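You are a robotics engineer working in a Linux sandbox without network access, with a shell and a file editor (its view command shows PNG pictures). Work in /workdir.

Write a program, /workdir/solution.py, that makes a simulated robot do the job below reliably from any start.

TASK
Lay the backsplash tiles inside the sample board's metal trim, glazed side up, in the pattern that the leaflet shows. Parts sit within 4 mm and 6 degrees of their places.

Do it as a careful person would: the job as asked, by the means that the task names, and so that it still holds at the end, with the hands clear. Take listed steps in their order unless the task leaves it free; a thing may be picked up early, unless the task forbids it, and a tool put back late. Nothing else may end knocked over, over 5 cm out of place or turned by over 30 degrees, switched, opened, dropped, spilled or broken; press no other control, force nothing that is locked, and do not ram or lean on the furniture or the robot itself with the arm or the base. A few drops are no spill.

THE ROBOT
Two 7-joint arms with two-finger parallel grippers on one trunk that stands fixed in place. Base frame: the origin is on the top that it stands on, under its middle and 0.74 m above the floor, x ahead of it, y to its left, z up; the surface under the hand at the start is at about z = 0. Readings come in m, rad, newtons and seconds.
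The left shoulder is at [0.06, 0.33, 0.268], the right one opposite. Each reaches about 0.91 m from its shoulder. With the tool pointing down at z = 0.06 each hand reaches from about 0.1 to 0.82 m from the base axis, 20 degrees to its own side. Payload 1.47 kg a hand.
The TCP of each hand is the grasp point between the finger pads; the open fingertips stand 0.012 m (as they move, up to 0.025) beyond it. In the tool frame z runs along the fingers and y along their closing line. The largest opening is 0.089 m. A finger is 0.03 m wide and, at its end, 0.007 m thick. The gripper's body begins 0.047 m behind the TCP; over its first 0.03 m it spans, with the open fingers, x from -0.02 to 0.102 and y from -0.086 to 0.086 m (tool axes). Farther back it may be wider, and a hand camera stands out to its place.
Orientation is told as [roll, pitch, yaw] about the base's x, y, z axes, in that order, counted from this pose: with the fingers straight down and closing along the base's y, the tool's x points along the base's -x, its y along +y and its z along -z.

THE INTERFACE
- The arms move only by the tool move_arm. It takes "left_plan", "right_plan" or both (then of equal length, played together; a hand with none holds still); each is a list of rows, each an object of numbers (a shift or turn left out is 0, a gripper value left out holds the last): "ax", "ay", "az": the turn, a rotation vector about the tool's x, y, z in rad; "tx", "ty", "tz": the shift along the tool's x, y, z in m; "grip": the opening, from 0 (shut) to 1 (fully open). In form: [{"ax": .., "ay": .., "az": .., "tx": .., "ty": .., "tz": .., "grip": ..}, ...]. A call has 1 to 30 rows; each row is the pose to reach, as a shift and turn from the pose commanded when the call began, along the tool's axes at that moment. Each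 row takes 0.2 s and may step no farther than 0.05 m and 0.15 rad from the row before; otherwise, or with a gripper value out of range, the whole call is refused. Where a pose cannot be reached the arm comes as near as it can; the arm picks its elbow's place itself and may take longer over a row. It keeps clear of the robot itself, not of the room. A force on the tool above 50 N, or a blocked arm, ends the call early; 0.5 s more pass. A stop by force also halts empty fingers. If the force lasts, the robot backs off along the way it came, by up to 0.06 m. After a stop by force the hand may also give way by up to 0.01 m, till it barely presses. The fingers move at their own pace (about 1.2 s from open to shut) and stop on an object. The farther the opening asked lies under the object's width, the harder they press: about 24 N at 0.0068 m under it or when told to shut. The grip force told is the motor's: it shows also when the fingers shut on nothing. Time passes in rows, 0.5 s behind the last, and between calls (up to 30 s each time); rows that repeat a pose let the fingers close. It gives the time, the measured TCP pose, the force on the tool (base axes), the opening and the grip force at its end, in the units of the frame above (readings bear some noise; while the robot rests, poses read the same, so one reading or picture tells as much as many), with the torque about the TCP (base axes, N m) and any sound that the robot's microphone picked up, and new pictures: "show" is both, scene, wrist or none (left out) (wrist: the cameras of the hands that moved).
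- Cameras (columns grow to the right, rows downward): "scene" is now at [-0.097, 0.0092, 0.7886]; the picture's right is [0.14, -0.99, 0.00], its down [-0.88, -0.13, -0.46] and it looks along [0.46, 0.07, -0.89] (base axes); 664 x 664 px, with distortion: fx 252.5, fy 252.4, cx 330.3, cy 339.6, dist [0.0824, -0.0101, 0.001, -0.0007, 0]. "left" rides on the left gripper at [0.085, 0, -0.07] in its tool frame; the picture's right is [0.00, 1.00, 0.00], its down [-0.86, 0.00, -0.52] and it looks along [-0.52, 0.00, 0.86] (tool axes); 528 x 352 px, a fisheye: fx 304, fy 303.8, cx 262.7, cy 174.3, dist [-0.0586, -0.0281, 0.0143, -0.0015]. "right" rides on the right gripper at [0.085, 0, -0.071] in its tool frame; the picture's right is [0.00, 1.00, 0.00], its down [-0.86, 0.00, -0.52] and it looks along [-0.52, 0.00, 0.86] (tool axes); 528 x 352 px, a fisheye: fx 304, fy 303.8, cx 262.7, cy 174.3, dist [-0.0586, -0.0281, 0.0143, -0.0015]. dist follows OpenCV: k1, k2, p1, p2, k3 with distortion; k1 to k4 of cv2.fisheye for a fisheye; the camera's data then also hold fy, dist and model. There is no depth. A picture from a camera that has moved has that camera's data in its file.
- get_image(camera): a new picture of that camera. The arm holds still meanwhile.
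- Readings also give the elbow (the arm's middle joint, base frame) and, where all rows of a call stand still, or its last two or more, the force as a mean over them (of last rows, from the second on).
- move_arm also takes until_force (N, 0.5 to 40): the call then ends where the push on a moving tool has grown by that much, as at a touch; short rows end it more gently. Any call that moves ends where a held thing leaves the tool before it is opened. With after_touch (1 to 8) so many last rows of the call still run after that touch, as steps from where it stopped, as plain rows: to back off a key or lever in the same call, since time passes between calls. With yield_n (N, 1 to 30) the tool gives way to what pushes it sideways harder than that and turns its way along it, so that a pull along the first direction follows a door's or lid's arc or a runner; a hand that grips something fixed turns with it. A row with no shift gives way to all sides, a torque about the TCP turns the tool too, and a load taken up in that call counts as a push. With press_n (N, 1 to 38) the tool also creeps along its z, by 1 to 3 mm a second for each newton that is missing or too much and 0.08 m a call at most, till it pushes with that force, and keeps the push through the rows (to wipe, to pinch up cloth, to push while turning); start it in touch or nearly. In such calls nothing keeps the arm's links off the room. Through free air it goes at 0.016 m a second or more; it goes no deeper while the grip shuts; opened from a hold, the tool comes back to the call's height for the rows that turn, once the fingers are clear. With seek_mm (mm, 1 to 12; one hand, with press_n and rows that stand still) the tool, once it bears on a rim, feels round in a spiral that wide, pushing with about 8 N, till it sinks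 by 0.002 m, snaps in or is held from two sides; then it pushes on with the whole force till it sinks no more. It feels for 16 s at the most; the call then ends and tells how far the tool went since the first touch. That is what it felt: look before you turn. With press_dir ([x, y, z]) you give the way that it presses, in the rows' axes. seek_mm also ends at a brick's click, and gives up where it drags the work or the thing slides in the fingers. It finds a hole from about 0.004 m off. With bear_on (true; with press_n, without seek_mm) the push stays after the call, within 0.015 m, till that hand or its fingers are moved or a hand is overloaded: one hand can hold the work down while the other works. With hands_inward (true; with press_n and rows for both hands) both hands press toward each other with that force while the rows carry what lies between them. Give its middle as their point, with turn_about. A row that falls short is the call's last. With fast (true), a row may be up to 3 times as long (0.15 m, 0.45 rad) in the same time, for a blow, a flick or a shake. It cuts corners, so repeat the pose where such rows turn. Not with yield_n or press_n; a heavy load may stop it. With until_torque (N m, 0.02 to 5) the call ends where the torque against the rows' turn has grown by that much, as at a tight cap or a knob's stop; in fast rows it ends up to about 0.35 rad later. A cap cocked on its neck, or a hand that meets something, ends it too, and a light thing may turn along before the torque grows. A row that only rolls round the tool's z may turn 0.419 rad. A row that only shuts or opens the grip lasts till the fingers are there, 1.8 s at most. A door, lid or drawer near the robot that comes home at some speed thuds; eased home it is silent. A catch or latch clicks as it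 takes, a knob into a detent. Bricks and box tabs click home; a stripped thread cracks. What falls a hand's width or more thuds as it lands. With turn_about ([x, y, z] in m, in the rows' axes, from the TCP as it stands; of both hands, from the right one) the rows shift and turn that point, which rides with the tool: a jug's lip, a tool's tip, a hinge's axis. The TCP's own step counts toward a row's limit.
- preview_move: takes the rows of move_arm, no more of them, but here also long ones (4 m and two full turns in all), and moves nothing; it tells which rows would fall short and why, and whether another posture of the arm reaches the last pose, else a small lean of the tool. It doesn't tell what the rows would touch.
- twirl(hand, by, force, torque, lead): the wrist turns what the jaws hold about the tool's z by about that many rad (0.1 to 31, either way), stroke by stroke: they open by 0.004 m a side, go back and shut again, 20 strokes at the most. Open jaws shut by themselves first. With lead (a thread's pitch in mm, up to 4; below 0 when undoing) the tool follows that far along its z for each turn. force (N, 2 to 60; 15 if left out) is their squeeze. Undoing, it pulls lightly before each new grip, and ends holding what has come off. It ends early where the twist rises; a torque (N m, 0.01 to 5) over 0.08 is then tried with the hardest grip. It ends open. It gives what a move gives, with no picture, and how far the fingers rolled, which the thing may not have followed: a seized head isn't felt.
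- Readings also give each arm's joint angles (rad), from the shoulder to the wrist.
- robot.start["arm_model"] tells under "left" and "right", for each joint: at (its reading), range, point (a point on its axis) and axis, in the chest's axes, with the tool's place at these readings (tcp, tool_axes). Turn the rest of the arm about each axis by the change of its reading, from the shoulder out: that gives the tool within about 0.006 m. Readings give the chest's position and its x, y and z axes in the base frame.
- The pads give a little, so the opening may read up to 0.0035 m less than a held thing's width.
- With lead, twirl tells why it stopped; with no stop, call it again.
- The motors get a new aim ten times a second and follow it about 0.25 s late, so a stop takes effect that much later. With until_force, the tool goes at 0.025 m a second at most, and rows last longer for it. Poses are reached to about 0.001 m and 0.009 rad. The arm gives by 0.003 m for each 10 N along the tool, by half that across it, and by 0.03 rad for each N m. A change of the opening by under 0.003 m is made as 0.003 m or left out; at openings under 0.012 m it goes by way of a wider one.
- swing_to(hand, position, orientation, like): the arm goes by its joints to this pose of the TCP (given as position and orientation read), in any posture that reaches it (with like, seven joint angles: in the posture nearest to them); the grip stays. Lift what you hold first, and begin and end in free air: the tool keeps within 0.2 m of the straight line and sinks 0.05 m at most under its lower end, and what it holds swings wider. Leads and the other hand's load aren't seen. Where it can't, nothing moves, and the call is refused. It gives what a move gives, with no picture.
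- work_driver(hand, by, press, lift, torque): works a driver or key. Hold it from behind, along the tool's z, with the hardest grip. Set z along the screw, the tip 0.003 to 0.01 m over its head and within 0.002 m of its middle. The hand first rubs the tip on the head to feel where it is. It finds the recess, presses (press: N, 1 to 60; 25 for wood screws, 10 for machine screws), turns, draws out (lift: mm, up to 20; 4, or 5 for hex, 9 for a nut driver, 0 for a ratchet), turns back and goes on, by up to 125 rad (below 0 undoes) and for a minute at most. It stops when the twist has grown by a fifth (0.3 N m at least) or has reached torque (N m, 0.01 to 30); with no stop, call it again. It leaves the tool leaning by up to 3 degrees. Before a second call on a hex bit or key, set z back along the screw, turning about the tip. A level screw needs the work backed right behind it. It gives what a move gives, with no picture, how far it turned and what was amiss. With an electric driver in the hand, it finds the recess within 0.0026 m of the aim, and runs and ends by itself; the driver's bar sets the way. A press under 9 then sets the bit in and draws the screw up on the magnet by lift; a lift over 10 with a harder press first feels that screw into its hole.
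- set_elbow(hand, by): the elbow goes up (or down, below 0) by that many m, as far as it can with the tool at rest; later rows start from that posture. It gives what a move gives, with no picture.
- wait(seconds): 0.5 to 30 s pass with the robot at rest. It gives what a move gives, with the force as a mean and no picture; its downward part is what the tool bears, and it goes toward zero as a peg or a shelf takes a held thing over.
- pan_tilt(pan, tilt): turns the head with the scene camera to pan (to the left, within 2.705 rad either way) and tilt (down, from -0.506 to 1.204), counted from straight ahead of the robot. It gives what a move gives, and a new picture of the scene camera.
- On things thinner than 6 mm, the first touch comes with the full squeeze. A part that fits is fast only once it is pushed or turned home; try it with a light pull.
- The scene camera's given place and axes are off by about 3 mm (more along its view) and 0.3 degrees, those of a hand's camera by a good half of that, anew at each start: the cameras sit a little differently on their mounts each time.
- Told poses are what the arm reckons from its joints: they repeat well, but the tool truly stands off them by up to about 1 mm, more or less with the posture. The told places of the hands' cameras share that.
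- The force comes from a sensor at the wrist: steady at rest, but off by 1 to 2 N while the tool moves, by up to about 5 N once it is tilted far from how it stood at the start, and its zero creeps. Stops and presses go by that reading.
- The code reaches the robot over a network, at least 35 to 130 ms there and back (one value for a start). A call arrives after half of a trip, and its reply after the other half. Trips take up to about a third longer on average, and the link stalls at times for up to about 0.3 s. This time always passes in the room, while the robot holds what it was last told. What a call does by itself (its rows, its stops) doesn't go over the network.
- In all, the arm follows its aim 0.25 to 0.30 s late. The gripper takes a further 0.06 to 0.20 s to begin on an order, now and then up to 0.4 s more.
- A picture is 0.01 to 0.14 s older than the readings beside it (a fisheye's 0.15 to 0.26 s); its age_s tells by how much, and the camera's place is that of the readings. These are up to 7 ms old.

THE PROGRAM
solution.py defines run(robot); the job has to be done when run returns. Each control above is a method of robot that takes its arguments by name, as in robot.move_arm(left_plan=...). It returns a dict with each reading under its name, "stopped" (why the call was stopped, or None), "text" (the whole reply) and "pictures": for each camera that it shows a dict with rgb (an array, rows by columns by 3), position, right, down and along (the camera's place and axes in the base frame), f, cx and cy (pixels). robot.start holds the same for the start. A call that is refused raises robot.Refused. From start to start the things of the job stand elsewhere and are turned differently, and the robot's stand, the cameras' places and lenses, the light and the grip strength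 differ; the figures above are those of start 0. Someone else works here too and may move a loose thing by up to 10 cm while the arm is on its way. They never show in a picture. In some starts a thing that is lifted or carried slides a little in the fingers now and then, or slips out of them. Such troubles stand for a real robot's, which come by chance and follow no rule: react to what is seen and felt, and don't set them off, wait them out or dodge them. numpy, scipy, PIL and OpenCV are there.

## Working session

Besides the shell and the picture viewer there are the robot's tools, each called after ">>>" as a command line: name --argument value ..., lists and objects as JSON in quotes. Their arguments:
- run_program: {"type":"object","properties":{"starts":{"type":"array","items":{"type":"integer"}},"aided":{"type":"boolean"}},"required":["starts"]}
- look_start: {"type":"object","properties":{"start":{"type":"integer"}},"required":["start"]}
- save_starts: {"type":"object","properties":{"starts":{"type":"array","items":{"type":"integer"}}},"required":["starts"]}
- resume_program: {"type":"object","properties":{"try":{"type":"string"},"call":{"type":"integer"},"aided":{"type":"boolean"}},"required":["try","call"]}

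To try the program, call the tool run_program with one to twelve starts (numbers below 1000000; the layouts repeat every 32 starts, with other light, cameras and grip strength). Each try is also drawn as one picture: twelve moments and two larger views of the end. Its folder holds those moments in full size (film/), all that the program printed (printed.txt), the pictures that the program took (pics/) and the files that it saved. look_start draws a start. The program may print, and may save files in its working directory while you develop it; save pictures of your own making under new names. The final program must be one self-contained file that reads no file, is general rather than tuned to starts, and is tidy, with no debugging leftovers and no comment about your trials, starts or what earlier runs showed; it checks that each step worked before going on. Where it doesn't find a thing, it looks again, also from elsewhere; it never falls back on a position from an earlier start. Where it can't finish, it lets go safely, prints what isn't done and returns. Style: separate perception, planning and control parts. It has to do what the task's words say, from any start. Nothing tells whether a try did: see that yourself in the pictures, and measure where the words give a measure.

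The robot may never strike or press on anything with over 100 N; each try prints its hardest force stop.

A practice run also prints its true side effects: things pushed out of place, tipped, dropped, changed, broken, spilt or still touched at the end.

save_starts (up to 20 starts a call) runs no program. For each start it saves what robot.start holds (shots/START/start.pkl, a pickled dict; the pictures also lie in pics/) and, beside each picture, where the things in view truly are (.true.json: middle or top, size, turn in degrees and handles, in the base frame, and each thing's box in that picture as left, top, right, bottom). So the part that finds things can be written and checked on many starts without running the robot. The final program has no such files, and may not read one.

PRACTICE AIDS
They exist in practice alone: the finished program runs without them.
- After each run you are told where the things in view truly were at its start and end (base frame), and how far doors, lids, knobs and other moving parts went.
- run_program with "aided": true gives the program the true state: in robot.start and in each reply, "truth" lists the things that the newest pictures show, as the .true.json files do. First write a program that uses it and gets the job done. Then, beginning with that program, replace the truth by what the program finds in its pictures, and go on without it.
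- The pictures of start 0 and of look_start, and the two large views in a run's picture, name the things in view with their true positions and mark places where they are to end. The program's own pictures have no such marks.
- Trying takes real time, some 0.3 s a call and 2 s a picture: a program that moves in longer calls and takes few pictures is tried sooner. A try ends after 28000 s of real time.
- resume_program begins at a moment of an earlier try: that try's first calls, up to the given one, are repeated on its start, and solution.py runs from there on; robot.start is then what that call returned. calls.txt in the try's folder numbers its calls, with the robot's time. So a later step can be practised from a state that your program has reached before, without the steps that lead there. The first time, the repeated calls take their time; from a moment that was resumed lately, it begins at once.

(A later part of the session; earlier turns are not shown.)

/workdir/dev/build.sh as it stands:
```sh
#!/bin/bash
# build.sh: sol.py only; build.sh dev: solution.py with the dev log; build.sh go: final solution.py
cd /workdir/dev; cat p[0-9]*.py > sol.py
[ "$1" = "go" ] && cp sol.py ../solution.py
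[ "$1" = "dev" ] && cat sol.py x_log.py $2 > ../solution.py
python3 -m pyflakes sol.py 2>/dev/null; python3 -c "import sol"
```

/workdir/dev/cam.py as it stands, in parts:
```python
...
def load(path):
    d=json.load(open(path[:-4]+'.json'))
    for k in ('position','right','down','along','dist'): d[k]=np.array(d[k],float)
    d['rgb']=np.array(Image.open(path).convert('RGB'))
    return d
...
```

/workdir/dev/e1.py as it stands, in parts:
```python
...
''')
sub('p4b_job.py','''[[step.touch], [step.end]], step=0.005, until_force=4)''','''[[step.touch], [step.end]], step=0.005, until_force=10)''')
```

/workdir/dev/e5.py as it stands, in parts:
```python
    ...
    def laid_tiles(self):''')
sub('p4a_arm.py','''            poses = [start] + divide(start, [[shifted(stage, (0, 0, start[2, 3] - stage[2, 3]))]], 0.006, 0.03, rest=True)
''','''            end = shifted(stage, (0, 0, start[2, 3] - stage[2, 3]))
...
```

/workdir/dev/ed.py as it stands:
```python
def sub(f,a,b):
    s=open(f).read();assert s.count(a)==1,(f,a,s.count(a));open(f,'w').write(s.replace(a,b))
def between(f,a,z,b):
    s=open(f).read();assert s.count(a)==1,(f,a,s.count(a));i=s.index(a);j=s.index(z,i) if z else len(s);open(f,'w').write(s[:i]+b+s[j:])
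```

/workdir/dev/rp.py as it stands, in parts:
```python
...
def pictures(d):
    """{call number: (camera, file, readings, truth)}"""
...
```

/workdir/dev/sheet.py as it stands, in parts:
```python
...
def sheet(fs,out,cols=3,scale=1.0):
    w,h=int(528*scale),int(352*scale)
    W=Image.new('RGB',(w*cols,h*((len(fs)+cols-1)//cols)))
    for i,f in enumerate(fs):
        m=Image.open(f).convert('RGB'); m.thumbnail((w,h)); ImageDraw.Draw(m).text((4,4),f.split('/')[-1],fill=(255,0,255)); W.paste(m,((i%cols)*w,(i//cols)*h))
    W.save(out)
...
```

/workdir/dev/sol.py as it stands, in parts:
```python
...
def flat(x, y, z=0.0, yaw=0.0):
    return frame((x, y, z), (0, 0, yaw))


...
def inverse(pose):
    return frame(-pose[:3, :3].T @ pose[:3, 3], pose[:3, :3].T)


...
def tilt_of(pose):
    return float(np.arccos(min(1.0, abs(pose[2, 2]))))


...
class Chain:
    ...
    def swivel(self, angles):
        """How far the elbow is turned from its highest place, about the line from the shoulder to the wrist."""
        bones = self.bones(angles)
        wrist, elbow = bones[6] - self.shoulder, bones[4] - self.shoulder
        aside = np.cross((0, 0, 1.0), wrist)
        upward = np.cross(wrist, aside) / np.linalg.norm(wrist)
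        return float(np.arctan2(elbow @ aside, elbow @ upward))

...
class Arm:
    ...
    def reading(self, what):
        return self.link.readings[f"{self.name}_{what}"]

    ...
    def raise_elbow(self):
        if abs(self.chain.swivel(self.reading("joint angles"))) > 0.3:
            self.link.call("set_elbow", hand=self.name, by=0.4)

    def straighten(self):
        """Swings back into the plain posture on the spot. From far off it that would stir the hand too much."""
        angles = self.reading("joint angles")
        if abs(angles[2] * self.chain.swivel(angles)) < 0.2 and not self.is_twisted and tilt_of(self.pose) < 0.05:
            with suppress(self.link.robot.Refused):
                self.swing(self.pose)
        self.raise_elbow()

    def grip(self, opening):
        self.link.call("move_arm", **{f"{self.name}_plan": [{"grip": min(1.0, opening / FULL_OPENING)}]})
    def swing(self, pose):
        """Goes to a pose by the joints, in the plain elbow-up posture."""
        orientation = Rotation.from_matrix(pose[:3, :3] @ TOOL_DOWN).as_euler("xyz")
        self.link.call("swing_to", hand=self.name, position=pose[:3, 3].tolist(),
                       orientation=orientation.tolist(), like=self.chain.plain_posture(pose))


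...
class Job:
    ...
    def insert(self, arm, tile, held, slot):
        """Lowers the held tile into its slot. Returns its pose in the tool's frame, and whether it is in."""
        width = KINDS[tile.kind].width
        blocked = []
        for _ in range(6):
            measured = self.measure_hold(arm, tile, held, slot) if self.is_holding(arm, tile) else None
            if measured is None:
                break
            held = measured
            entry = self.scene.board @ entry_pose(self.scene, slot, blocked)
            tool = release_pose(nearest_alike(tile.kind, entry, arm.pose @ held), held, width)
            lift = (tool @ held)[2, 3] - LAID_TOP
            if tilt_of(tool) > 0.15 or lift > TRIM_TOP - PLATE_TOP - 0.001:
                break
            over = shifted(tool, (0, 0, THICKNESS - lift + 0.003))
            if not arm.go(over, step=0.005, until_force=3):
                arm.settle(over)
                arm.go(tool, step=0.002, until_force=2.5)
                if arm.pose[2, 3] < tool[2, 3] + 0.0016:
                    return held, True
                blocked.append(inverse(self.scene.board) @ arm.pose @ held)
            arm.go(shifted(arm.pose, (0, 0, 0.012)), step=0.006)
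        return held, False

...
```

```bash
cd /workdir; awk '/^fill 2/,/^fill 3/' keep/r23/82/trace.txt | grep -E 'picture' | head -20; ls keep/r23/82/pics | head -60 | tr '\n' ' '; cat dev/rp.py; cat dev/p2c_close.py; sed -n '/^def entry_pose/,/^def [a-df-z]/p' dev/p3b_steps.py
```

```text
   #108 picture left t 156.8
   #113 picture left t 166.2
   #121 picture left t 174.2
   #130 picture left t 182.8
   #139 picture left t 191.7
   #144 picture left t 197.3
   #149 picture left t 202.5
    #159 picture left t 218.2
    #162 picture left t 223.6
   #171 picture left t 234.2
   #179 picture left t 247.0
   #186 picture left t 253.6
   #194 picture left t 262.8
000_left.json 000_left.png 000_right.json 000_right.png 000_scene.json 000_scene.png 006_scene.json 006_scene.png 007_left.json 007_left.png 008_right.json 008_right.png 016_left.json 016_left.png 019_left.json 019_left.png 021_left.json 021_left.png 026_right.json 026_right.png 028_right.json 028_right.png 032_right.json 032_right.png 036_scene.json 036_scene.png 037_scene.json 037_scene.png 038_scene.json 038_scene.png 039_left.json 039_left.png 040_right.json 040_right.png 045_left.json 045_left.png 061_left.json 061_left.png 064_left.json 064_left.png 083_left.json 083_left.png 087_left.json 087_left.png 097_left.json 097_left.png 100_left.json 100_left.png 107_left.json 107_left.png 116_left.json 116_left.png 126_left.json 126_left.png 129_left.json 129_left.png 135_left.json 135_left.png 144_left.json 144_left.png from tl import *
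import re
def pictures(d):
    """{call number: (camera, file, readings, truth)}"""
    L=json.load(open(d+'/log.json'));fs=sorted(f for f in glob.glob(d+'/pics/*.png') if '/000_' not in f)
    rd=dict(pickle.load(open(d+'/start.pkl','rb')));out={};k=0
    for i,c in enumerate(L,1):
        r=c.get('reply',{})
        if 'left_position' in r or 'right_position' in r: rd={**rd,**r}
        if c['name'] in('get_image','pan_tilt') and 'reply' in c:
            out[i]=(c['args'].get('camera','scene'),fs[k],rd,r.get('truth'));k+=1
    return out
def mounts(d):
    M={};side=None
    for l in open(d+'/trace.txt'):
        if l.startswith('calibrate '): side=l.split()[1]
        m=re.search(r'calibrate_hand.*mount \[(.*?)\]\[(.*?)\]',l)
        if m: M[side]=frame(np.array(m[1].split(),float)/1000,np.radians(np.array(m[2].split(),float)))
    return M
def tool_of(rd,s): return frame(rd[s+'_position'],Rotation.from_euler('xyz',rd[s+'_orientation']).as_matrix()@TOOL_DOWN)
def view_of(d,n,P=None):
    cam,f,rd,tr=(P or pictures(d))[n];v=View(load(f),mounts(d).get(cam,np.eye(4)))
    if cam!='scene': v.tool=tool_of(rd,cam);v.hide_fingers(v.tool,rd[cam+'_grip_width'])
    v.truth=tr;return v
# ----------------------------------------------------------------------------
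# Perception: measuring at close range
# ----------------------------------------------------------------------------

MOUNT_PLAY = [0.002] * 3 + [0.003] * 3


def calibrate_hand(views, board):
    """The board's pose and a hand camera's true mount, from views with different turns of the hand."""
    fits = []
    for pose in board_yaws(board):
        rough = EdgeFitter(views[:1], BOARD_EDGES, pose, planar(0.01, 0.05)).search(planar(0.014, 0.03)).refine()
        fitter = EdgeFitter(views, BOARD_EDGES, rough.pose, planar(0.01, 0.05, 0.0003, 0.0005) + MOUNT_PLAY)
        fits.append(fitter.refine((6, 4, 2.5, 1.5, 1.0, 0.7)))
    return max(fits, key=lambda fit: fit.quality)


def calibrate_head(view, board):
    """The head camera's true mount, from the board at its known place."""
    fitter = EdgeFitter([view], BOARD_EDGES, board, [0] * 6 + [0.003] * 3 + [0.004] * 3)
    return fitter.search([0] * 6 + [0.012, 0.012]).refine().mount


def levelled(pose, z, about=(0.0, 0.0)):
    """The level pose at a height that agrees with this one at a point of its own."""
    return flat(*apply(pose, (*about, 0))[:2], z, yaw_of(pose)) @ flat(-about[0], -about[1])


def refit_board(view, scene, about, others=(), landmarks=False):
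    """The board's pose as this view shows it around one of its points, or None if it isn't there.

    "others" are tiles that hide some of it. With "landmarks" the bright laid tiles count as part of it.
    """
    hiding = [tile.corners for tile in others]
    faces = [edge._replace(weight=0.6) for slot, pose in scene.laid.items()
             if landmarks and PATTERN[slot].kind != "liner" for edge in face_edges(PATTERN[slot].kind, 1, pose)]

    def fitter(shift, turn):
        return EdgeFitter([view], BOARD_EDGES, scene.board, planar(shift, turn, 0.0005, 0.002),
                          hiding + [tile.corners for tile in scene.laid_tiles()]).add([view], faces, hiding)

    fit = fitter(0.0006, 0.002).refine((2.5, 1.5, 1.0, 0.7))
    if fit.quality < 0.6:
        wider = fitter(0.005, 0.03).search(planar(0.008, 0.03)).refine()
        fit = wider if wider.quality > fit.quality + 0.1 else fit
    return levelled(fit.pose, 0.0, about) if fit.quality > 0.42 else None


def refit_laid(view, scene, slot, shift=0.003):
    """A laid tile's pose on the board as this view shows it, or None if it isn't seen there."""
    kind, pose = PATTERN[slot].kind, scene.laid[slot]
    if kind != "liner":
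        fitter = EdgeFitter([view], face_edges(kind, 1), scene.board @ pose, planar(0.002, 0.04))
        tile = judge_tile(view, kind, fitter.search(planar(shift, 12 * shift)).refine())
        return inverse(scene.board) @ tile.pose if tile.quality > 0.35 else None
    # A liner is as dark as the joints: only a side that borders on the bare board tells where it lies.
    bare = [edge for edge in face_edges(kind, -1)[1::2]
            if all(outside_by(outline, apply(pose, (edge.start + edge.end) / 2 - 0.008 * edge.inward)) > 0
                   for outline in scene.laid_outlines(slot))]
    if bare:
        fitter = EdgeFitter([view], bare, scene.board @ pose, (0.002, 0, 0, 0, 0, 0.02))
        fit = fitter.search((shift, 0, 0, 0, 0, 8 * shift)).refine()
        pose = inverse(scene.board) @ fit.pose if fit.quality > 0.4 else None
    return pose if pose is not None and glaze_mark(view, kind, scene.board @ pose) > 0.5 else None


def refit_held(view, kind, expected):
    """The pose of the tile between the fingers, where it can slide and tip, or None if it isn't seen."""
    edges = tile_edges(kind)
    firm = EdgeFitter([view], edges, expected, (0.001, 0.003, 0.0004, 0, 0, 0.006)).search((0.0016, 0.004)).refine()
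    centred = expected @ flat((inverse(expected) @ firm.pose)[0, 3], 0)
    fitter = EdgeFitter([view], edges, centred, (0.0007, 0.01, 0.003, 0.08, 0, 0.006))
    slid = fitter.search((0, 0.014, 0.005, 0.2)).refine()
    best = slid if slid.quality > firm.quality + 0.12 else firm
    return best.pose if best.quality > 0.45 else None


def entry_pose(scene, slot, blocked):
    """The pose on the board at which a slot's tile is most likely to go in.

    "blocked" lists the poses at which it came to a stop before. The height of each tells whether it
    met the trim or a tile, and so to which side the measurements may be off.
    """
    place = slot_pose(PATTERN[slot])
    errors = area_points(box(-0.003, -0.003, 0.003, 0.003), 0.0004)
    belief = (1 + (errors ** 2).sum(axis=1) / 0.0015 ** 2) ** -3
    for pose in blocked:
        trim, tiles = clearances(scene, slot, (pose - place)[:2, 3] + errors)
        on_trim = pose[2, 3] - THICKNESS < (TRIM_TOP + LAID_TOP) / 2
        belief *= 0.8 * (tiles * (1 - trim) if on_trim else 1 - tiles) + 0.2 * (1 - trim * tiles) + 1e-4
    shifts = area_points(box(-0.004, -0.004, 0.004, 0.004), 0.0003)
    trim, tiles = clearances(scene, slot, shifts[:, None] + errors)
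    chances = (trim * tiles) @ belief / belief.sum()
    return slot_pose(PATTERN[slot], shifts[np.argmax(chances - np.linalg.norm(shifts - PATTERN[slot].snug, axis=1))])


def seat_pose(slot):
```

```bash
cd /workdir/dev; cat > t37.py <<'E'
from rp import *
d='../keep/r23/82';P=pictures(d)
ims=[cv2.imread(P[n][1]) for n in (113,121,130,149,179,186)]
ims=[cv2.resize(i,None,fx=1.4,fy=1.4,interpolation=cv2.INTER_CUBIC) for i in ims]
cv2.imwrite('../pics/sheet.png',np.vstack([np.hstack(ims[i:i+2]) for i in (0,2,4)]))
E
python3 t37.py; sed -n '/^def clearances/,/^def entry_pose/p' p3b_steps.py; grep -n -E 'TRIM|LINER|liner|THICK' p1_model.py
```

```text
def clearances(scene, slot, shifts):
    """How surely a slot's tile passes the trim, and the laid tiles, at each of these shifts from its place."""
    outline = Tile(PATTERN[slot].kind, slot_pose(PATTERN[slot])).outline
    return [np.prod([expit(gap_between(outline, other, shifts) / 0.0002)
                     for other in others if gap_between(outline, other) < 0.01], axis=0)
            for others in (TRIM_BARS, scene.laid_outlines(slot))]


def entry_pose(scene, slot, blocked):
29:THICKNESS = 0.012
33:Kind = namedtuple("Kind", "glaze outline middle width grips symmetry lie height", defaults=(FACE_UP, THICKNESS))
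38:    Kind("liner", box(-0.012, -0.0745, 0.012, 0.0745), (0, 0), 0.024, (0, 0.015, -0.015, 0.03, -0.03), 2),
51:         f"liner {ON_EDGE}": Kind("liner", box(-0.0048, -0.0745, 0.0048, 0.0745), (0, 0), THICKNESS, (), 2,
56:TRIM_INSIDE = box(-0.151, -0.0762, 0.151, 0.0762)
57:TRIM_OUTSIDE = box(-0.154, -0.0794, 0.154, 0.0794)
58:TRIM_BARS = [box(-0.154, -0.0794, 0.154, -0.0762), box(-0.154, 0.0762, 0.154, 0.0794),
62:TRIM_SHOULDER = 0.0277
63:TRIM_TOP = 0.029
64:LAID_TOP = PLATE_TOP + THICKNESS
71:    Slot("liner", -0.0875, 0.0, 0.0, (-0.0010, 0.0)),
77:    Slot("liner", 0.0875, 0.0, 0.0, (-0.0017, 0.0)),
307:                + [Solid(footprint(self.board, bar), TRIM_TOP) for bar in TRIM_BARS]
```

View /workdir/pics/sheet.png

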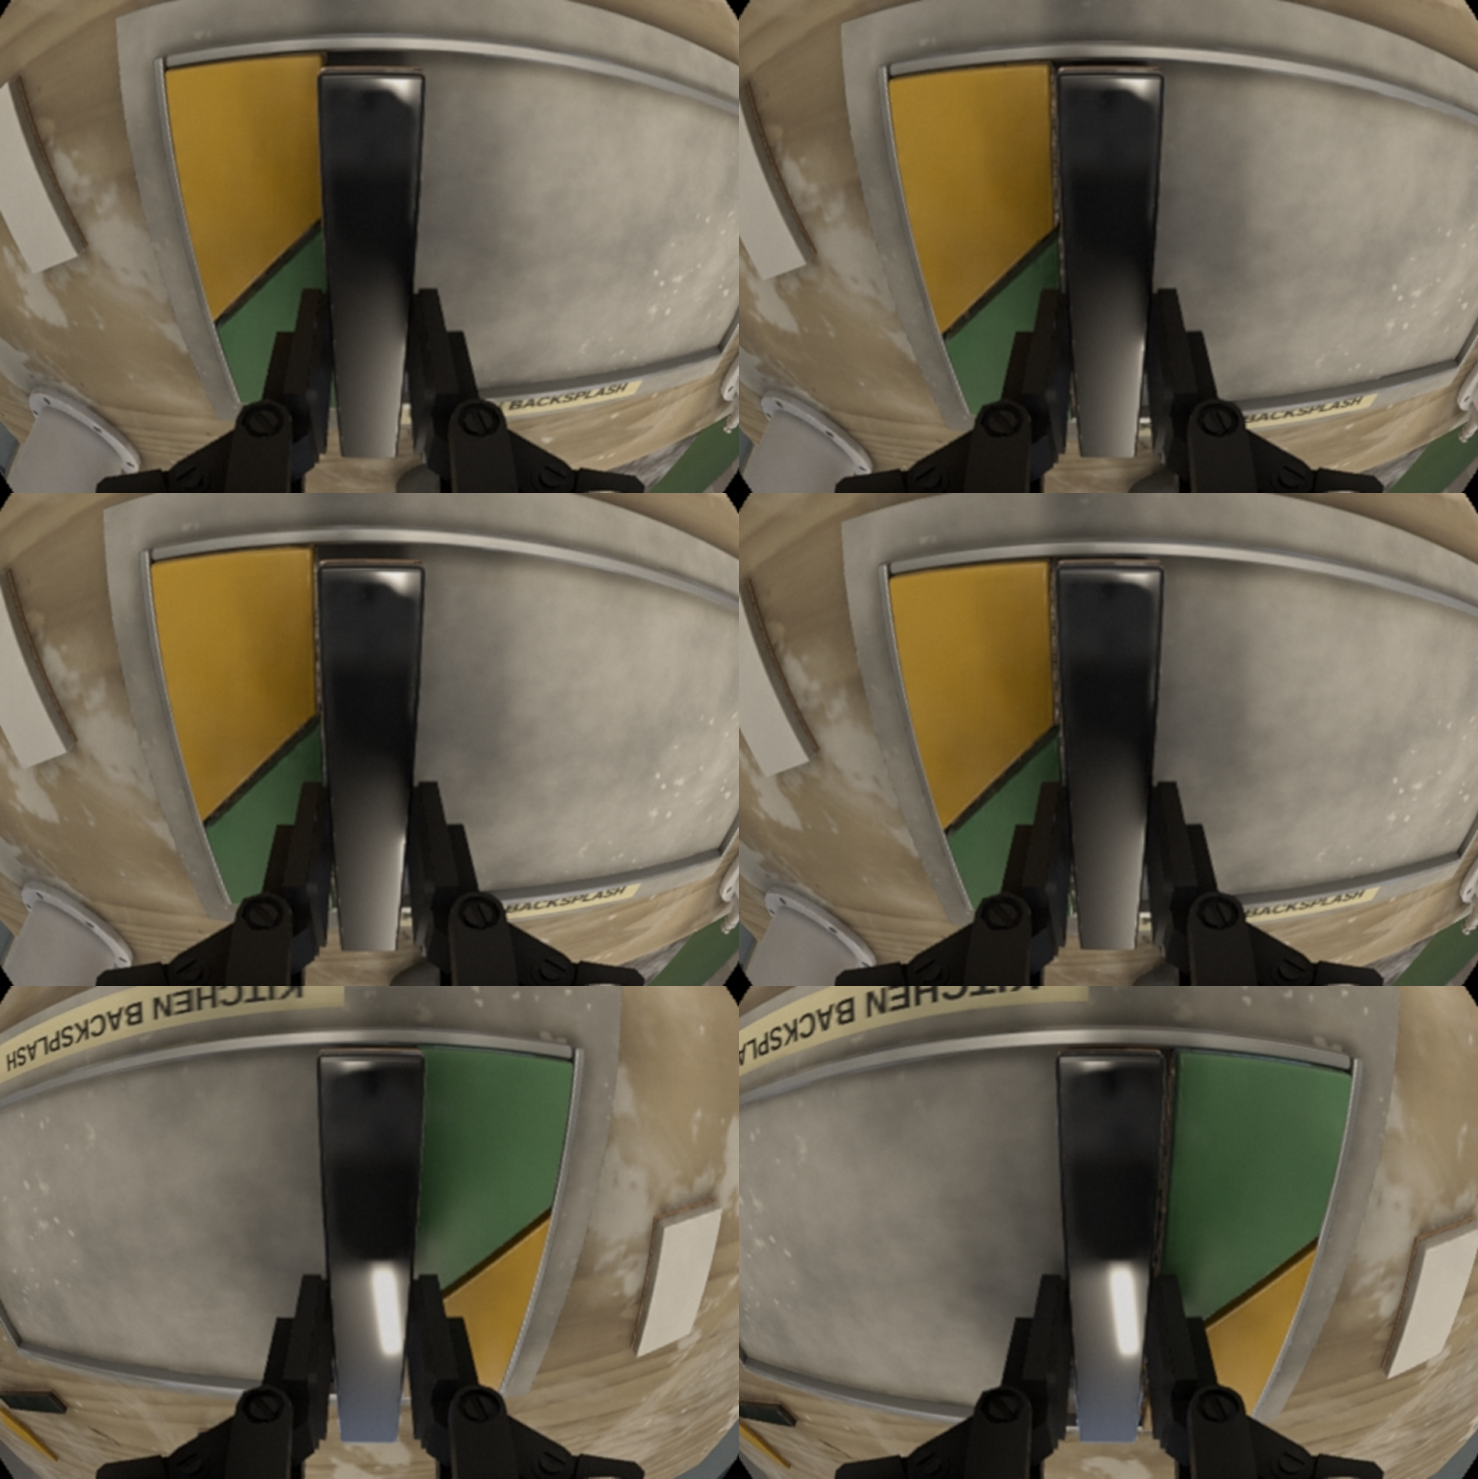

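```bash
cd /workdir/dev; sed -n '/^def face_edges/,/^BOARD_EDGES/p' p1_model.py | head -80; grep -n "def \|^class " p2a_core.py; cat > t37.py <<'E'
from rp import *
d='../keep/r23/82';P=pictures(d)
out=[]
for n in (113,121,130,139,144,149,179,186):
    cam,f,rd,_=P[n];j=json.load(open(f[:-3]+'json'))
    print(n,f[-12:],np.round(j['position'],4),rd['left_position'],rd['left_orientation'],j.get('age_s'))
    i=cv2.imread(f)
    out.append(np.vstack([cv2.resize(i[15:85,215:315],None,fx=4,fy=4,interpolation=cv2.INTER_CUBIC),cv2.resize(i[280:350,215:315],None,fx=4,fy=4,interpolation=cv2.INTER_CUBIC)]))
cv2.imwrite('../pics/sheet.png',np.vstack([np.hstack(out[:4]),np.hstack(out[4:])]))
E
python3 t37.py
```

```text
9:class View:
12:    def __init__(self, picture, mount=np.eye(4)):
30:    def origin(self):
33:    def at_level(self, point, z):
38:    def project(self, points, pose=None):
56:    def cover(self, mask, corners, grow=0):
66:    def hide_fingers(self, tool, opening):
77:    def hide_leaflet(self, leaflet):
84:    def hide_arm(self, bones):
91:    def sees(self, pixels, mask=None, border=3):
98:    def colours(self, points):
114:def outline_edges(outline, z, brighter=0, weight=1.0, hole=False):
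119:def wall_edges(outline, z, weight, hole=False):
124:def face_edges(kind, brighter, pose=np.eye(4)):
128:def tile_edges(kind):
150:class EdgeSamples:
155:    def __init__(self, view, camera, mask, edges, pose, window):
181:    def _steps(self, tangent, brighter, window):
198:    def shifts(self, pose, camera):
202:    def match(self, shifts, width):
210:class EdgeFitter:
217:    def __init__(self, views, edges, pose, sigma, blockers=()):
223:    def add(self, views, edges, blockers):
233:    def _poses(self, values):
236:    def _sample(self, window):
240:    def _shifts(self, samples, values):
244:    def _jacobian(self, samples, free):
249:    def search(self, reach):
278:    def refine(self, widths=(1.5, 1.0, 0.7)):
295:    def _result(self, samples, free, information):
113 135_left.png [0.32 0.03 0.15] [0.2339, 0.044, 0.0795] [0.0, 0.0, 3.021] 0.21
121 144_left.png [0.32 0.03 0.14] [0.2358, 0.0406, 0.0726] [0.0, 0.0, 3.032] 0.21
130 154_left.png [0.32 0.03 0.14] [0.2331, 0.0413, 0.0729] [0.0, -0.002, 3.032] 0.215
139 164_left.png [0.32 0.03 0.14] [0.2382, 0.0402, 0.074] [-0.002, -0.002, 3.023] 0.226
144 170_left.png [0.32 0.03 0.14] [0.2362, 0.0411, 0.0723] [-0.004, 0.005, 3.023] 0.202
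149 175_left.png [0.32 0.03 0.14] [0.2363, 0.0406, 0.0729] [-0.002, 0.005, 3.023] 0.212
179 208_left.png [0.15 0.05 0.15] [0.2337, 0.043, 0.0787] [0.005, 0.004, -0.12] 0.23
186 216_left.png [0.15 0.05 0.13] [0.2349, 0.0412, 0.0584] [0.007, -0.003, -0.11] 0.234
```

View /workdir/pics/sheet.png

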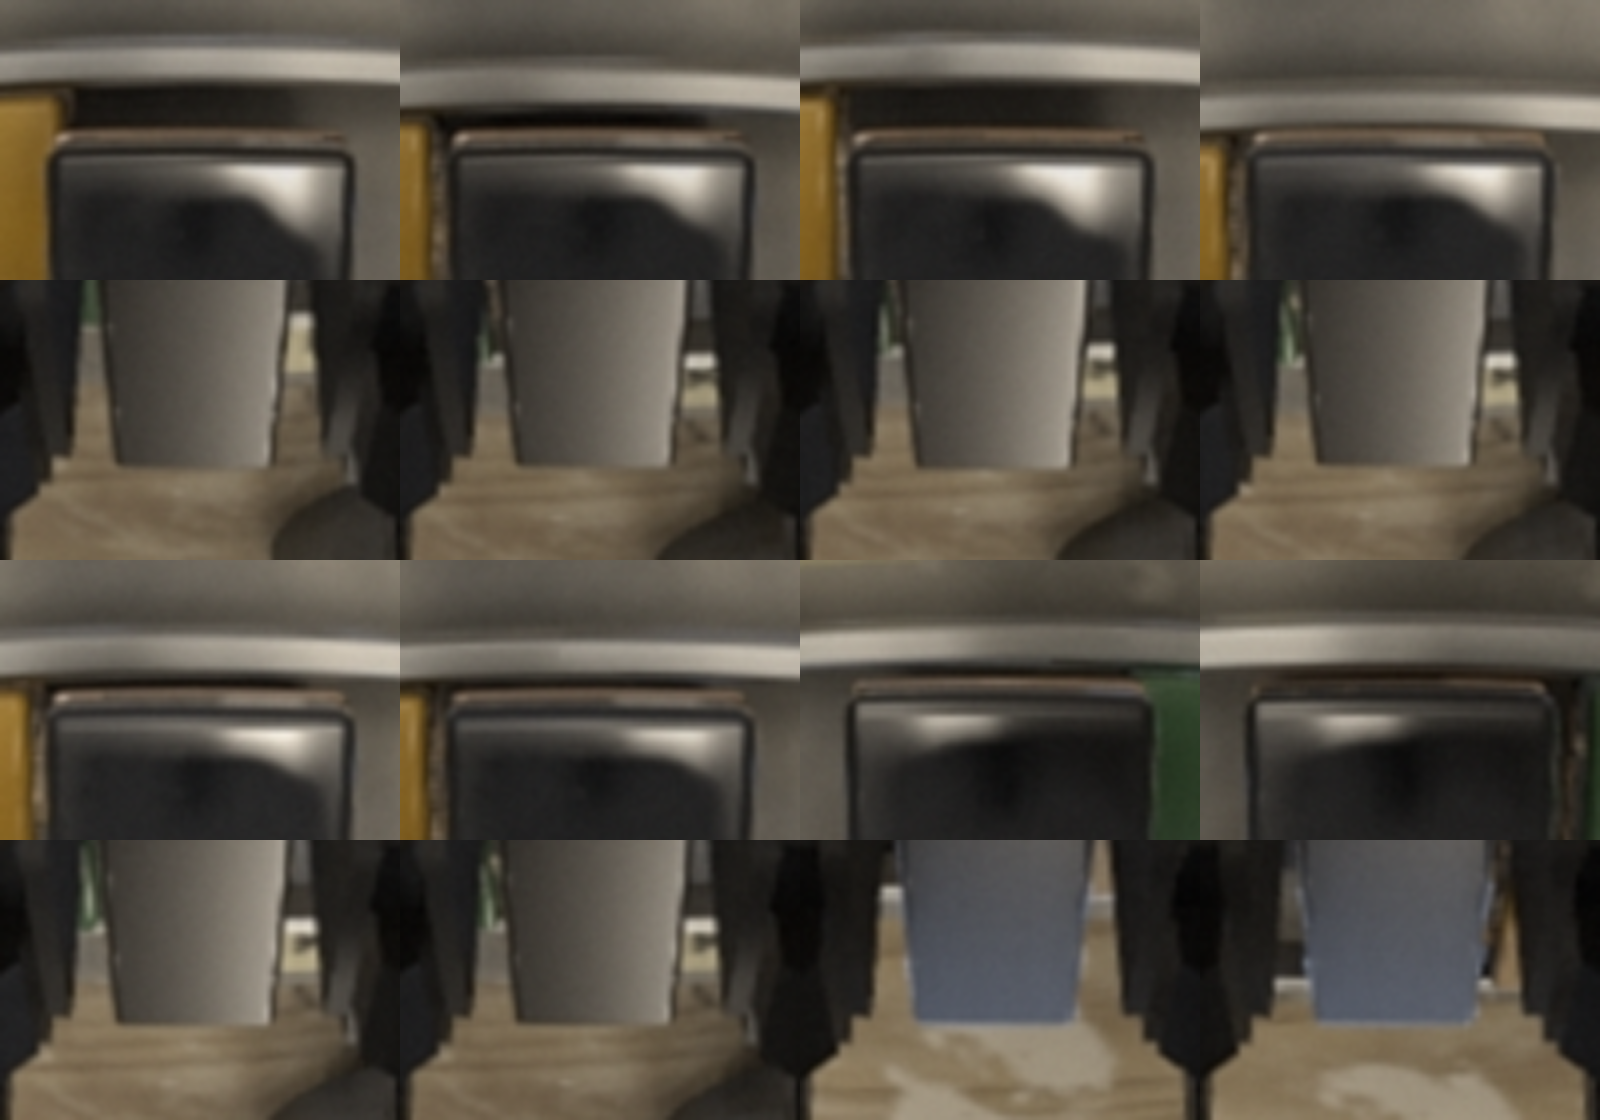

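```bash
cd /workdir/dev; sed -n 105,309p p2a_core.py; cat > t38.py <<'E'
import glob,re,collections
C=collections.defaultdict(collections.Counter)
for f in sorted(glob.glob('../keep/r1[89]/*/trace.txt')+glob.glob('../keep/r2[023]/*/trace.txt')):
    L=open(f).read().split('\n')
    for i,l in enumerate(L):
        if l.strip().startswith('insert '):
            kind=l.split()[2].split('(')[0];n=0;j=i+1
            while not L[j].startswith('  -> '):
                n+='stop:' in L[j];j+=1
            C[kind][(n,'True' in L[j])]+=1
for k,c in C.items(): print(k,sorted(c.items()))
E
python3 t38.py
```

```text
        return (colour - self.wood).astype(np.float32), self.sees(pixels)


# A straight edge of a model. "inward" points across it into the face that it bounds, "facing" is
# the normal of a wall that must be in sight, "brighter" is +1 or -1 where the face's shade is known.
Edge = namedtuple("Edge", "start end inward facing brighter weight")
Fit = namedtuple("Fit", "pose mount support quality spread")


def outline_edges(outline, z, brighter=0, weight=1.0, hole=False):
    return [Edge(np.append(a, z), np.append(b, z), np.append(n if hole else -n, 0), None, brighter, weight)
            for a, b, n in zip(*sides(outline))]


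def wall_edges(outline, z, weight, hole=False):
    return [Edge(np.append(a, z), np.append(b, z), np.array([0, 0, 1.0]), np.append(-n if hole else n, 0),
                 -1 if hole else 0, weight) for a, b, n in zip(*sides(outline))]


def face_edges(kind, brighter, pose=np.eye(4)):
    return outline_edges(footprint(pose, inset(KINDS[kind].outline, EASED_BY[0])), pose[2, 3] - EASED_BY[1], brighter)


def tile_edges(kind):
    """The edges of the upper face, those where the walls' colour changes, and those at the bottom."""
    shape = KINDS[kind]
    depth = {FACE_UP: GLAZE_DEPTH, FACE_DOWN: THICKNESS - GLAZE_DEPTH, ON_EDGE: shape.height}[shape.lie]
    brighter = 0 if shape.lie == FACE_DOWN else {"white": 1, "liner": -1}.get(shape.glaze, 0)
    change = wall_edges(shape.outline, -depth, 0.5)
    if kind == "liner":
        # Its face and walls are equally dark: of a wall in sight, the glaze's lower end shows best.
        change = [edge._replace(brighter=-1, weight=1.0) for edge in change]
    return face_edges(kind, brighter) + change + wall_edges(shape.outline, -shape.height, 0.3)


BOARD_EDGES = (outline_edges(TRIM_INSIDE, TRIM_SHOULDER, 1, hole=True)
               + outline_edges(TRIM_OUTSIDE, TRIM_SHOULDER, 1, 0.6)
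               + outline_edges(PLATE, PLATE_TOP - 0.0005) + outline_edges(LABEL, PLATE_TOP + 0.0006)
               + wall_edges(TRIM_INSIDE, PLATE_TOP, 0.3, hole=True))
BOARD_EDGES[14] = BOARD_EDGES[14]._replace(facing=np.array([0, -0.87, 0.5]))
LEAFLET_EDGES = [edge._replace(start=apply(SHEET, edge.start), end=apply(SHEET, edge.end),
                               inward=apply(SHEET, edge.inward))
                 for edge in outline_edges(box(-LEAFLET_WIDTH / 2, 0, LEAFLET_WIDTH / 2, LEAFLET_LENGTH), 0.0, 1)]


class EdgeSamples:
    """Points along a model's edges in one view, each with the picture's steps across it."""

    STEP = 0.5

    def __init__(self, view, camera, mask, edges, pose, window):
        self.view = view
        eye = apply(inverse(pose), camera[:3, 3])
        rows = []
        for number, edge in edges:
            if edge.facing is not None and (eye - edge.start) @ edge.facing < 0.002:
                continue
            length = np.linalg.norm(edge.end - edge.start)
            spacing = 7 * np.linalg.norm(eye - (edge.start + edge.end) / 2) / view.focal[0]
            count = int(np.clip(length / spacing, 3, 40))
            along = (edge.end - edge.start) / length
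            rows += [(*(edge.start + along * s), *along, *edge.inward, number, edge.brighter, edge.weight)
                     for s in (np.arange(count) + 1.0) * length / (count + 1)]
        rows = np.array(rows).reshape(-1, 12)
        self.tried = rows[:, 9].astype(int)
        pixels, ahead, inside = (view.project(apply(pose, rows[:, :3] + 1e-4 * d), camera)
                                 for d in (0.0, rows[:, 3:6], rows[:, 6:9]))
        tangent = (ahead - pixels) / (np.linalg.norm(ahead - pixels, axis=1, keepdims=True) + 1e-12)
        normal = tangent[:, ::-1] * [1, -1]
        normal *= np.where(((inside - pixels) * normal).sum(axis=1, keepdims=True) < 0, -1, 1)
        keep = view.sees(pixels, mask, border=4)
        rows, tangent = rows[keep], tangent[keep]
        self.points, self.pixels, self.normal = rows[:, :3], pixels[keep], normal[keep]
        self.edge, self.weight = rows[:, 9].astype(int), rows[:, 11]
        self.offsets, self.strengths = self._steps(tangent, rows[:, 10], window)

    def _steps(self, tangent, brighter, window):
        across = np.arange(-window - 3, window + 3.01, self.STEP)
        grid = (self.pixels[:, None, None] + across[None, :, None, None] * self.normal[:, None, None]
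                + np.arange(-3, 3.1)[None, None, :, None] * tangent[:, None, None])
        profiles = np.array([map_coordinates(channel, [grid[..., 1], grid[..., 0]], order=1, mode="nearest")
                             for channel in self.view.channels]).mean(axis=-1)
        slopes = gaussian_filter1d(profiles, 0.6 / self.STEP, axis=-1, order=1) / self.STEP
        size = np.sqrt((slopes ** 2).sum(axis=0))
        before, peak, after = size[:, :-2], size[:, 1:-1], size[:, 2:]
        offsets = across[1:-1] + self.STEP * 0.5 * (before - after) / np.minimum(before - 2 * peak + after, -1e-6)
        contrast = peak / (profiles[0][:, 1:-1] + 30)
        contrast *= np.where(slopes[0][:, 1:-1] * brighter[:, None] < -0.5 * peak, 0.3, 1.0)
        strengths = contrast ** 2 / (contrast ** 2 + 0.028 ** 2) * (1 + contrast.clip(0, 0.2)) / 1.2
        strengths *= (peak > before) & (peak >= after)
        best = np.argsort(-strengths, axis=1)[:, :int(3 + window / 2)]
        return np.take_along_axis(offsets, best, 1), np.take_along_axis(strengths, best, 1)

    def shifts(self, pose, camera):
        """How far the points move across their edges, in pixels, under other poses."""
        return ((self.view.project(apply(pose, self.points), camera) - self.pixels) * self.normal).sum(axis=1)

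    def match(self, shifts, width):
        """For shifted points: how well each meets a step, and how far off that step is."""
        misses = self.offsets - shifts[:, None]
        scores = self.strengths * np.exp(-0.5 * (misses / width) ** 2)
        best = scores.argmax(axis=1)[:, None]
        return np.take_along_axis(scores, best, 1)[:, 0], np.take_along_axis(misses, best, 1)[:, 0]


class EdgeFitter:
    """Fits a model's pose, and on request the camera's mount, to the edges in some views.

    The twelve parameters are a shift and a turn of the model, then of the camera, each in its own
    frame. "sigma" tells how well each is known beforehand; 0 keeps it fixed.
    """

    def __init__(self, views, edges, pose, sigma, blockers=()):
        self.edges, self.start, self.parts = [], pose, []
        self.sigma = np.pad(np.asarray(sigma, float), (0, 12 - len(sigma)))
        self.values = np.zeros(12)
        self.add(views, edges, blockers)

    def add(self, views, edges, blockers):
        """Adds edges to the model. They aren't looked for behind the blockers, which are given by their corners."""
        for view in views:
            mask = view.hidden.copy()
            for corners in blockers:
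                view.cover(mask, corners, 2)
            self.parts.append((view, mask, list(enumerate(edges, len(self.edges)))))
        self.edges += edges
        return self

    def _poses(self, values):
        return self.start @ frame(values[:3], values[3:6]), frame(values[6:9], values[9:])

    def _sample(self, window):
        pose, mount = self._poses(self.values)
        return [EdgeSamples(view, view.pose @ mount, mask, edges, pose, window) for view, mask, edges in self.parts]

    def _shifts(self, samples, values):
        pose, mount = self._poses(values)
        return [s.shifts(pose, s.view.pose @ mount) for s in samples]

    def _jacobian(self, samples, free):
        here = np.concatenate(self._shifts(samples, self.values))
        return np.column_stack([(np.concatenate(self._shifts(samples, self.values + 1e-5 * np.eye(12)[i])) - here)
                                / 1e-5 for i in free])

    def search(self, reach):
        """Tries a grid of poses within the reach of up to three parameters, coarse to fine."""
        free = np.flatnonzero(reach)
        reach = np.asarray(reach, float)[free]
        for _ in range(4):
            samples = self._sample(1)
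            if sum(len(s.points) for s in samples) < 6:
                break
            jacobian = self._jacobian(samples, free)
            travel = np.percentile(np.abs(jacobian), 97, axis=0) * reach
            counts = np.ceil(travel / 0.9).clip(1, 8).astype(int)
            width = max(0.9, float((travel / counts).max()) * 0.8)
            window = int(min(40, np.abs(jacobian * reach).sum(axis=1).max() + 2))
            samples = self._sample(window)
            bins = np.arange(-window, window + 0.01, 0.5)
            table = np.vstack([(s.strengths[:, None] * np.exp(-0.5 * (
                (s.offsets[:, None] - bins[None, :, None]) / width) ** 2)).max(axis=2) * s.weight[:, None]
                for s in samples]).astype(np.float32)
            grid = np.stack(np.meshgrid(*[np.linspace(-r, r, 2 * n + 1) for r, n in zip(reach, counts)]), -1)
            grid = grid.reshape(-1, len(free))
            index = np.rint((grid @ jacobian.T + window) * 2).astype(int).clip(0, len(bins) - 1)
            scores = table[np.arange(len(table)), index].sum(axis=1)
            scores *= 1 - 0.02 * ((grid / reach) ** 2).sum(axis=1)
            self.values[free] += grid[scores.argmax()]
            if width <= 1.0:
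                break
            reach = reach / counts * 1.5
        return self

    def refine(self, widths=(1.5, 1.0, 0.7)):
        """Robust least squares on the nearest steps."""
        free = np.flatnonzero(self.sigma)
        prior = np.diag(self.sigma[free] ** -2)
        information = prior
        for width in widths:
            samples = self._sample(int(2 * width) + 2)
            jacobian = self._jacobian(samples, free)
            for _ in range(4):
                matches = [s.match(d, width) for s, d in zip(samples, self._shifts(samples, self.values))]
                scores, misses = np.concatenate(matches, axis=1)
                weights = scores * np.concatenate([s.weight for s in samples]) / 0.8 ** 2
                information = jacobian.T @ (jacobian * weights[:, None]) + prior
                self.values[free] += np.linalg.solve(
                    information, jacobian.T @ (weights * misses) - prior @ self.values[free])
        return self._result(samples, free, information)

    def _result(self, samples, free, information):
        scores = np.concatenate([s.match(d, 1.0)[0] for s, d in zip(samples, self._shifts(samples, self.values))])
        edge = np.concatenate([s.edge for s in samples])
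        weight = np.concatenate([s.weight for s in samples])
        seen = np.bincount(edge, minlength=len(self.edges))
        support = np.bincount(edge, scores, len(self.edges)) / np.maximum(seen, 1)
        tried = np.bincount(np.concatenate([s.tried for s in samples]), minlength=len(self.edges))
        support[seen < np.maximum(2, 0.15 * tried)] = np.nan
        main = weight >= 0.6
        spread = np.zeros(12)
        spread[free] = np.sqrt(np.diag(np.linalg.inv(information)))
        quality = float(scores[main].mean()) if main.sum() >= 6 else 0.0
        return Fit(*self._poses(self.values), support, quality, spread)


green [((0, True), 87), ((1, True), 3)]
yellow [((0, False), 1), ((0, True), 84), ((1, True), 5), ((2, True), 1)]
liner [((0, True), 80), ((1, True), 5), ((2, True), 4), ((4, True), 1), ((6, False), 1)]
white [((0, False), 1), ((0, True), 178), ((1, True), 2)]
flower [((0, False), 1), ((0, True), 45), ((1, True), 1)]
```

```bash
cd /workdir/dev; cat ed.py; grep -n "^def distance" -A4 p1_model.py; grep -n "^def turn_between" -A4 p1_model.py; sed -n '/^def seat_pose/,$p' p3b_steps.py | head -60
```

```text
def sub(f,a,b):
    s=open(f).read();assert s.count(a)==1,(f,a,s.count(a));open(f,'w').write(s.replace(a,b))
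def between(f,a,z,b):
    s=open(f).read();assert s.count(a)==1,(f,a,s.count(a));i=s.index(a);j=s.index(z,i) if z else len(s);open(f,'w').write(s[:i]+b+s[j:])
174:def distance(a, b):
175-    return float(np.linalg.norm(a[:2, 3] - b[:2, 3]))
176-
177-
178-def sides(outline):
134:def turn_between(a, b):
135-    return Rotation.from_matrix(a[:3, :3].T @ b[:3, :3]).as_rotvec()
136-
137-
138-def blend(a, b, share):
def seat_pose(slot):
    return slot_pose(PATTERN[slot], PATTERN[slot].snug)


def misplacement(slot, pose):
    """How far a pose on the board is from a slot's place, and by how much it is turned."""
    place = slot_pose(PATTERN[slot])
    return distance(pose, place), abs(wrap(yaw_of(nearest_alike(PATTERN[slot].kind, pose, place)) - yaw_of(place)))


def is_in_place(slot, pose):
    shift, turn = misplacement(slot, pose)
    return shift < 0.0034 and turn < np.radians(4.5)


def rightings(scene, chains, tile):
    """Steps toward bringing a tile's glazed side up."""
    if tile.lie == ON_EDGE:
        yield from cheapest(topplings(scene, chains, tile, tile), 6)
    else:
        yield from cheapest([(cost, Turnover(side, tile, grasp))
                             for cost, side, grasp in takings(scene, chains, tile, tile)], 6)
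    yield from drags_to_free(scene, chains, tile)


def next_steps(scene, chains, slot, at_work):
    """Steps that bring a slot nearer to being filled, the preferred ones first. Dropped tiles come first."""
    glaze = PATTERN[slot].kind
    place = scene.board @ slot_pose(PATTERN[slot])
    tiles = [tile for tile in scene.loose if tile.glaze == glaze]
    tiles = [tile for tile in tiles if tile.lie != FACE_UP or tile.top > THICKNESS + 0.004] or tiles
    for tile in sorted(scene.loose, key=lambda tile: -tile.top):
        in_slot = tile not in tiles and gap_between(tile.outline, Tile(glaze, place).outline) < 0
        in_the_way = in_slot or tile not in tiles and any(map(tile.lies_on, tiles))
        if tile.lie != FACE_UP and (in_the_way or tile in tiles):
            yield from rightings(scene, chains, tile)
            return
        if in_the_way:
            yield from relays(scene, chains, tile, [other.kind for other in PATTERN].index(tile.glaze))
            yield from drags_to_free(scene, chains, tile)
            return
    slides = []
    for tile in tiles:
        shift, turn = misplacement(slot, inverse(scene.board) @ tile.pose)
        if shift < 0.03 and turn < 0.12:
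            to_seat = (scene.board @ seat_pose(slot) - tile.pose)[:2, 3]
            slides += cheapest(touches(scene, chains, tile, to_seat, slot), 9)
    if slides and slides[0].tile.drags < 2:
        yield from slides
    yield from cheapest([option for tile in tiles for option in
                         carries(scene, chains, tile, takings(scene, chains, tile, tile), place, slot, at_work)], 10)
    for tile in tiles:
        yield from relays(scene, chains, tile, slot)
    yield from slides
    for tile in sorted(tiles, key=lambda tile: (tile.drags, -scene.from_feet(tile))):
        yield from drags_to_free(scene, chains, tile)


def carry_height(scene, tile, hold):
    """The TCP's height at which a held tile passes over all that lies on the table."""
```

```bash
cd /workdir/dev; python3 - <<'E'
from ed import *
sub('p2c_close.py','''    return best.pose if best.quality > 0.45 else None
''','''    return best.pose if best.quality > 0.45 else None


def steadied(kind, known, measured):
    """A held tile's pose as measured anew. A liner's ends show badly: a small slide along it is taken for noise."""
    slide = (inverse(measured) @ known)[1, 3]
    return measured @ flat(0, slide) if kind == "liner" and abs(slide) < 0.0035 else measured
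''')
sub('p4b_job.py','''                break
            held = measured
''','''                break
            held = steadied(tile.kind, held, measured) if blocked else measured
''')
between('p4a_arm.py','    def straighten(self):','        self.raise_elbow()\n\n    def grip','''    def straighten(self):
        """Swings back into the plain posture on the spot, unless the arm is far from that or tightly folded."""
        angles = self.reading("joint angles")
        nearly_plain = abs(angles[2] * self.chain.swivel(angles)) < 0.2 and not self.is_twisted
        if nearly_plain and abs(angles[3]) < 2.7 and tilt_of(self.pose) < 0.05:
            with suppress(self.link.robot.Refused):
                self.swing(self.pose)
''')
E
./build.sh dev; awk 'length>120' sol.py; grep -n "^def flat" -A3 p1_model.py
```

```text
119:def flat(x, y, z=0.0, yaw=0.0):
120-    return frame((x, y, z), (0, 0, yaw))
121-
122-
```

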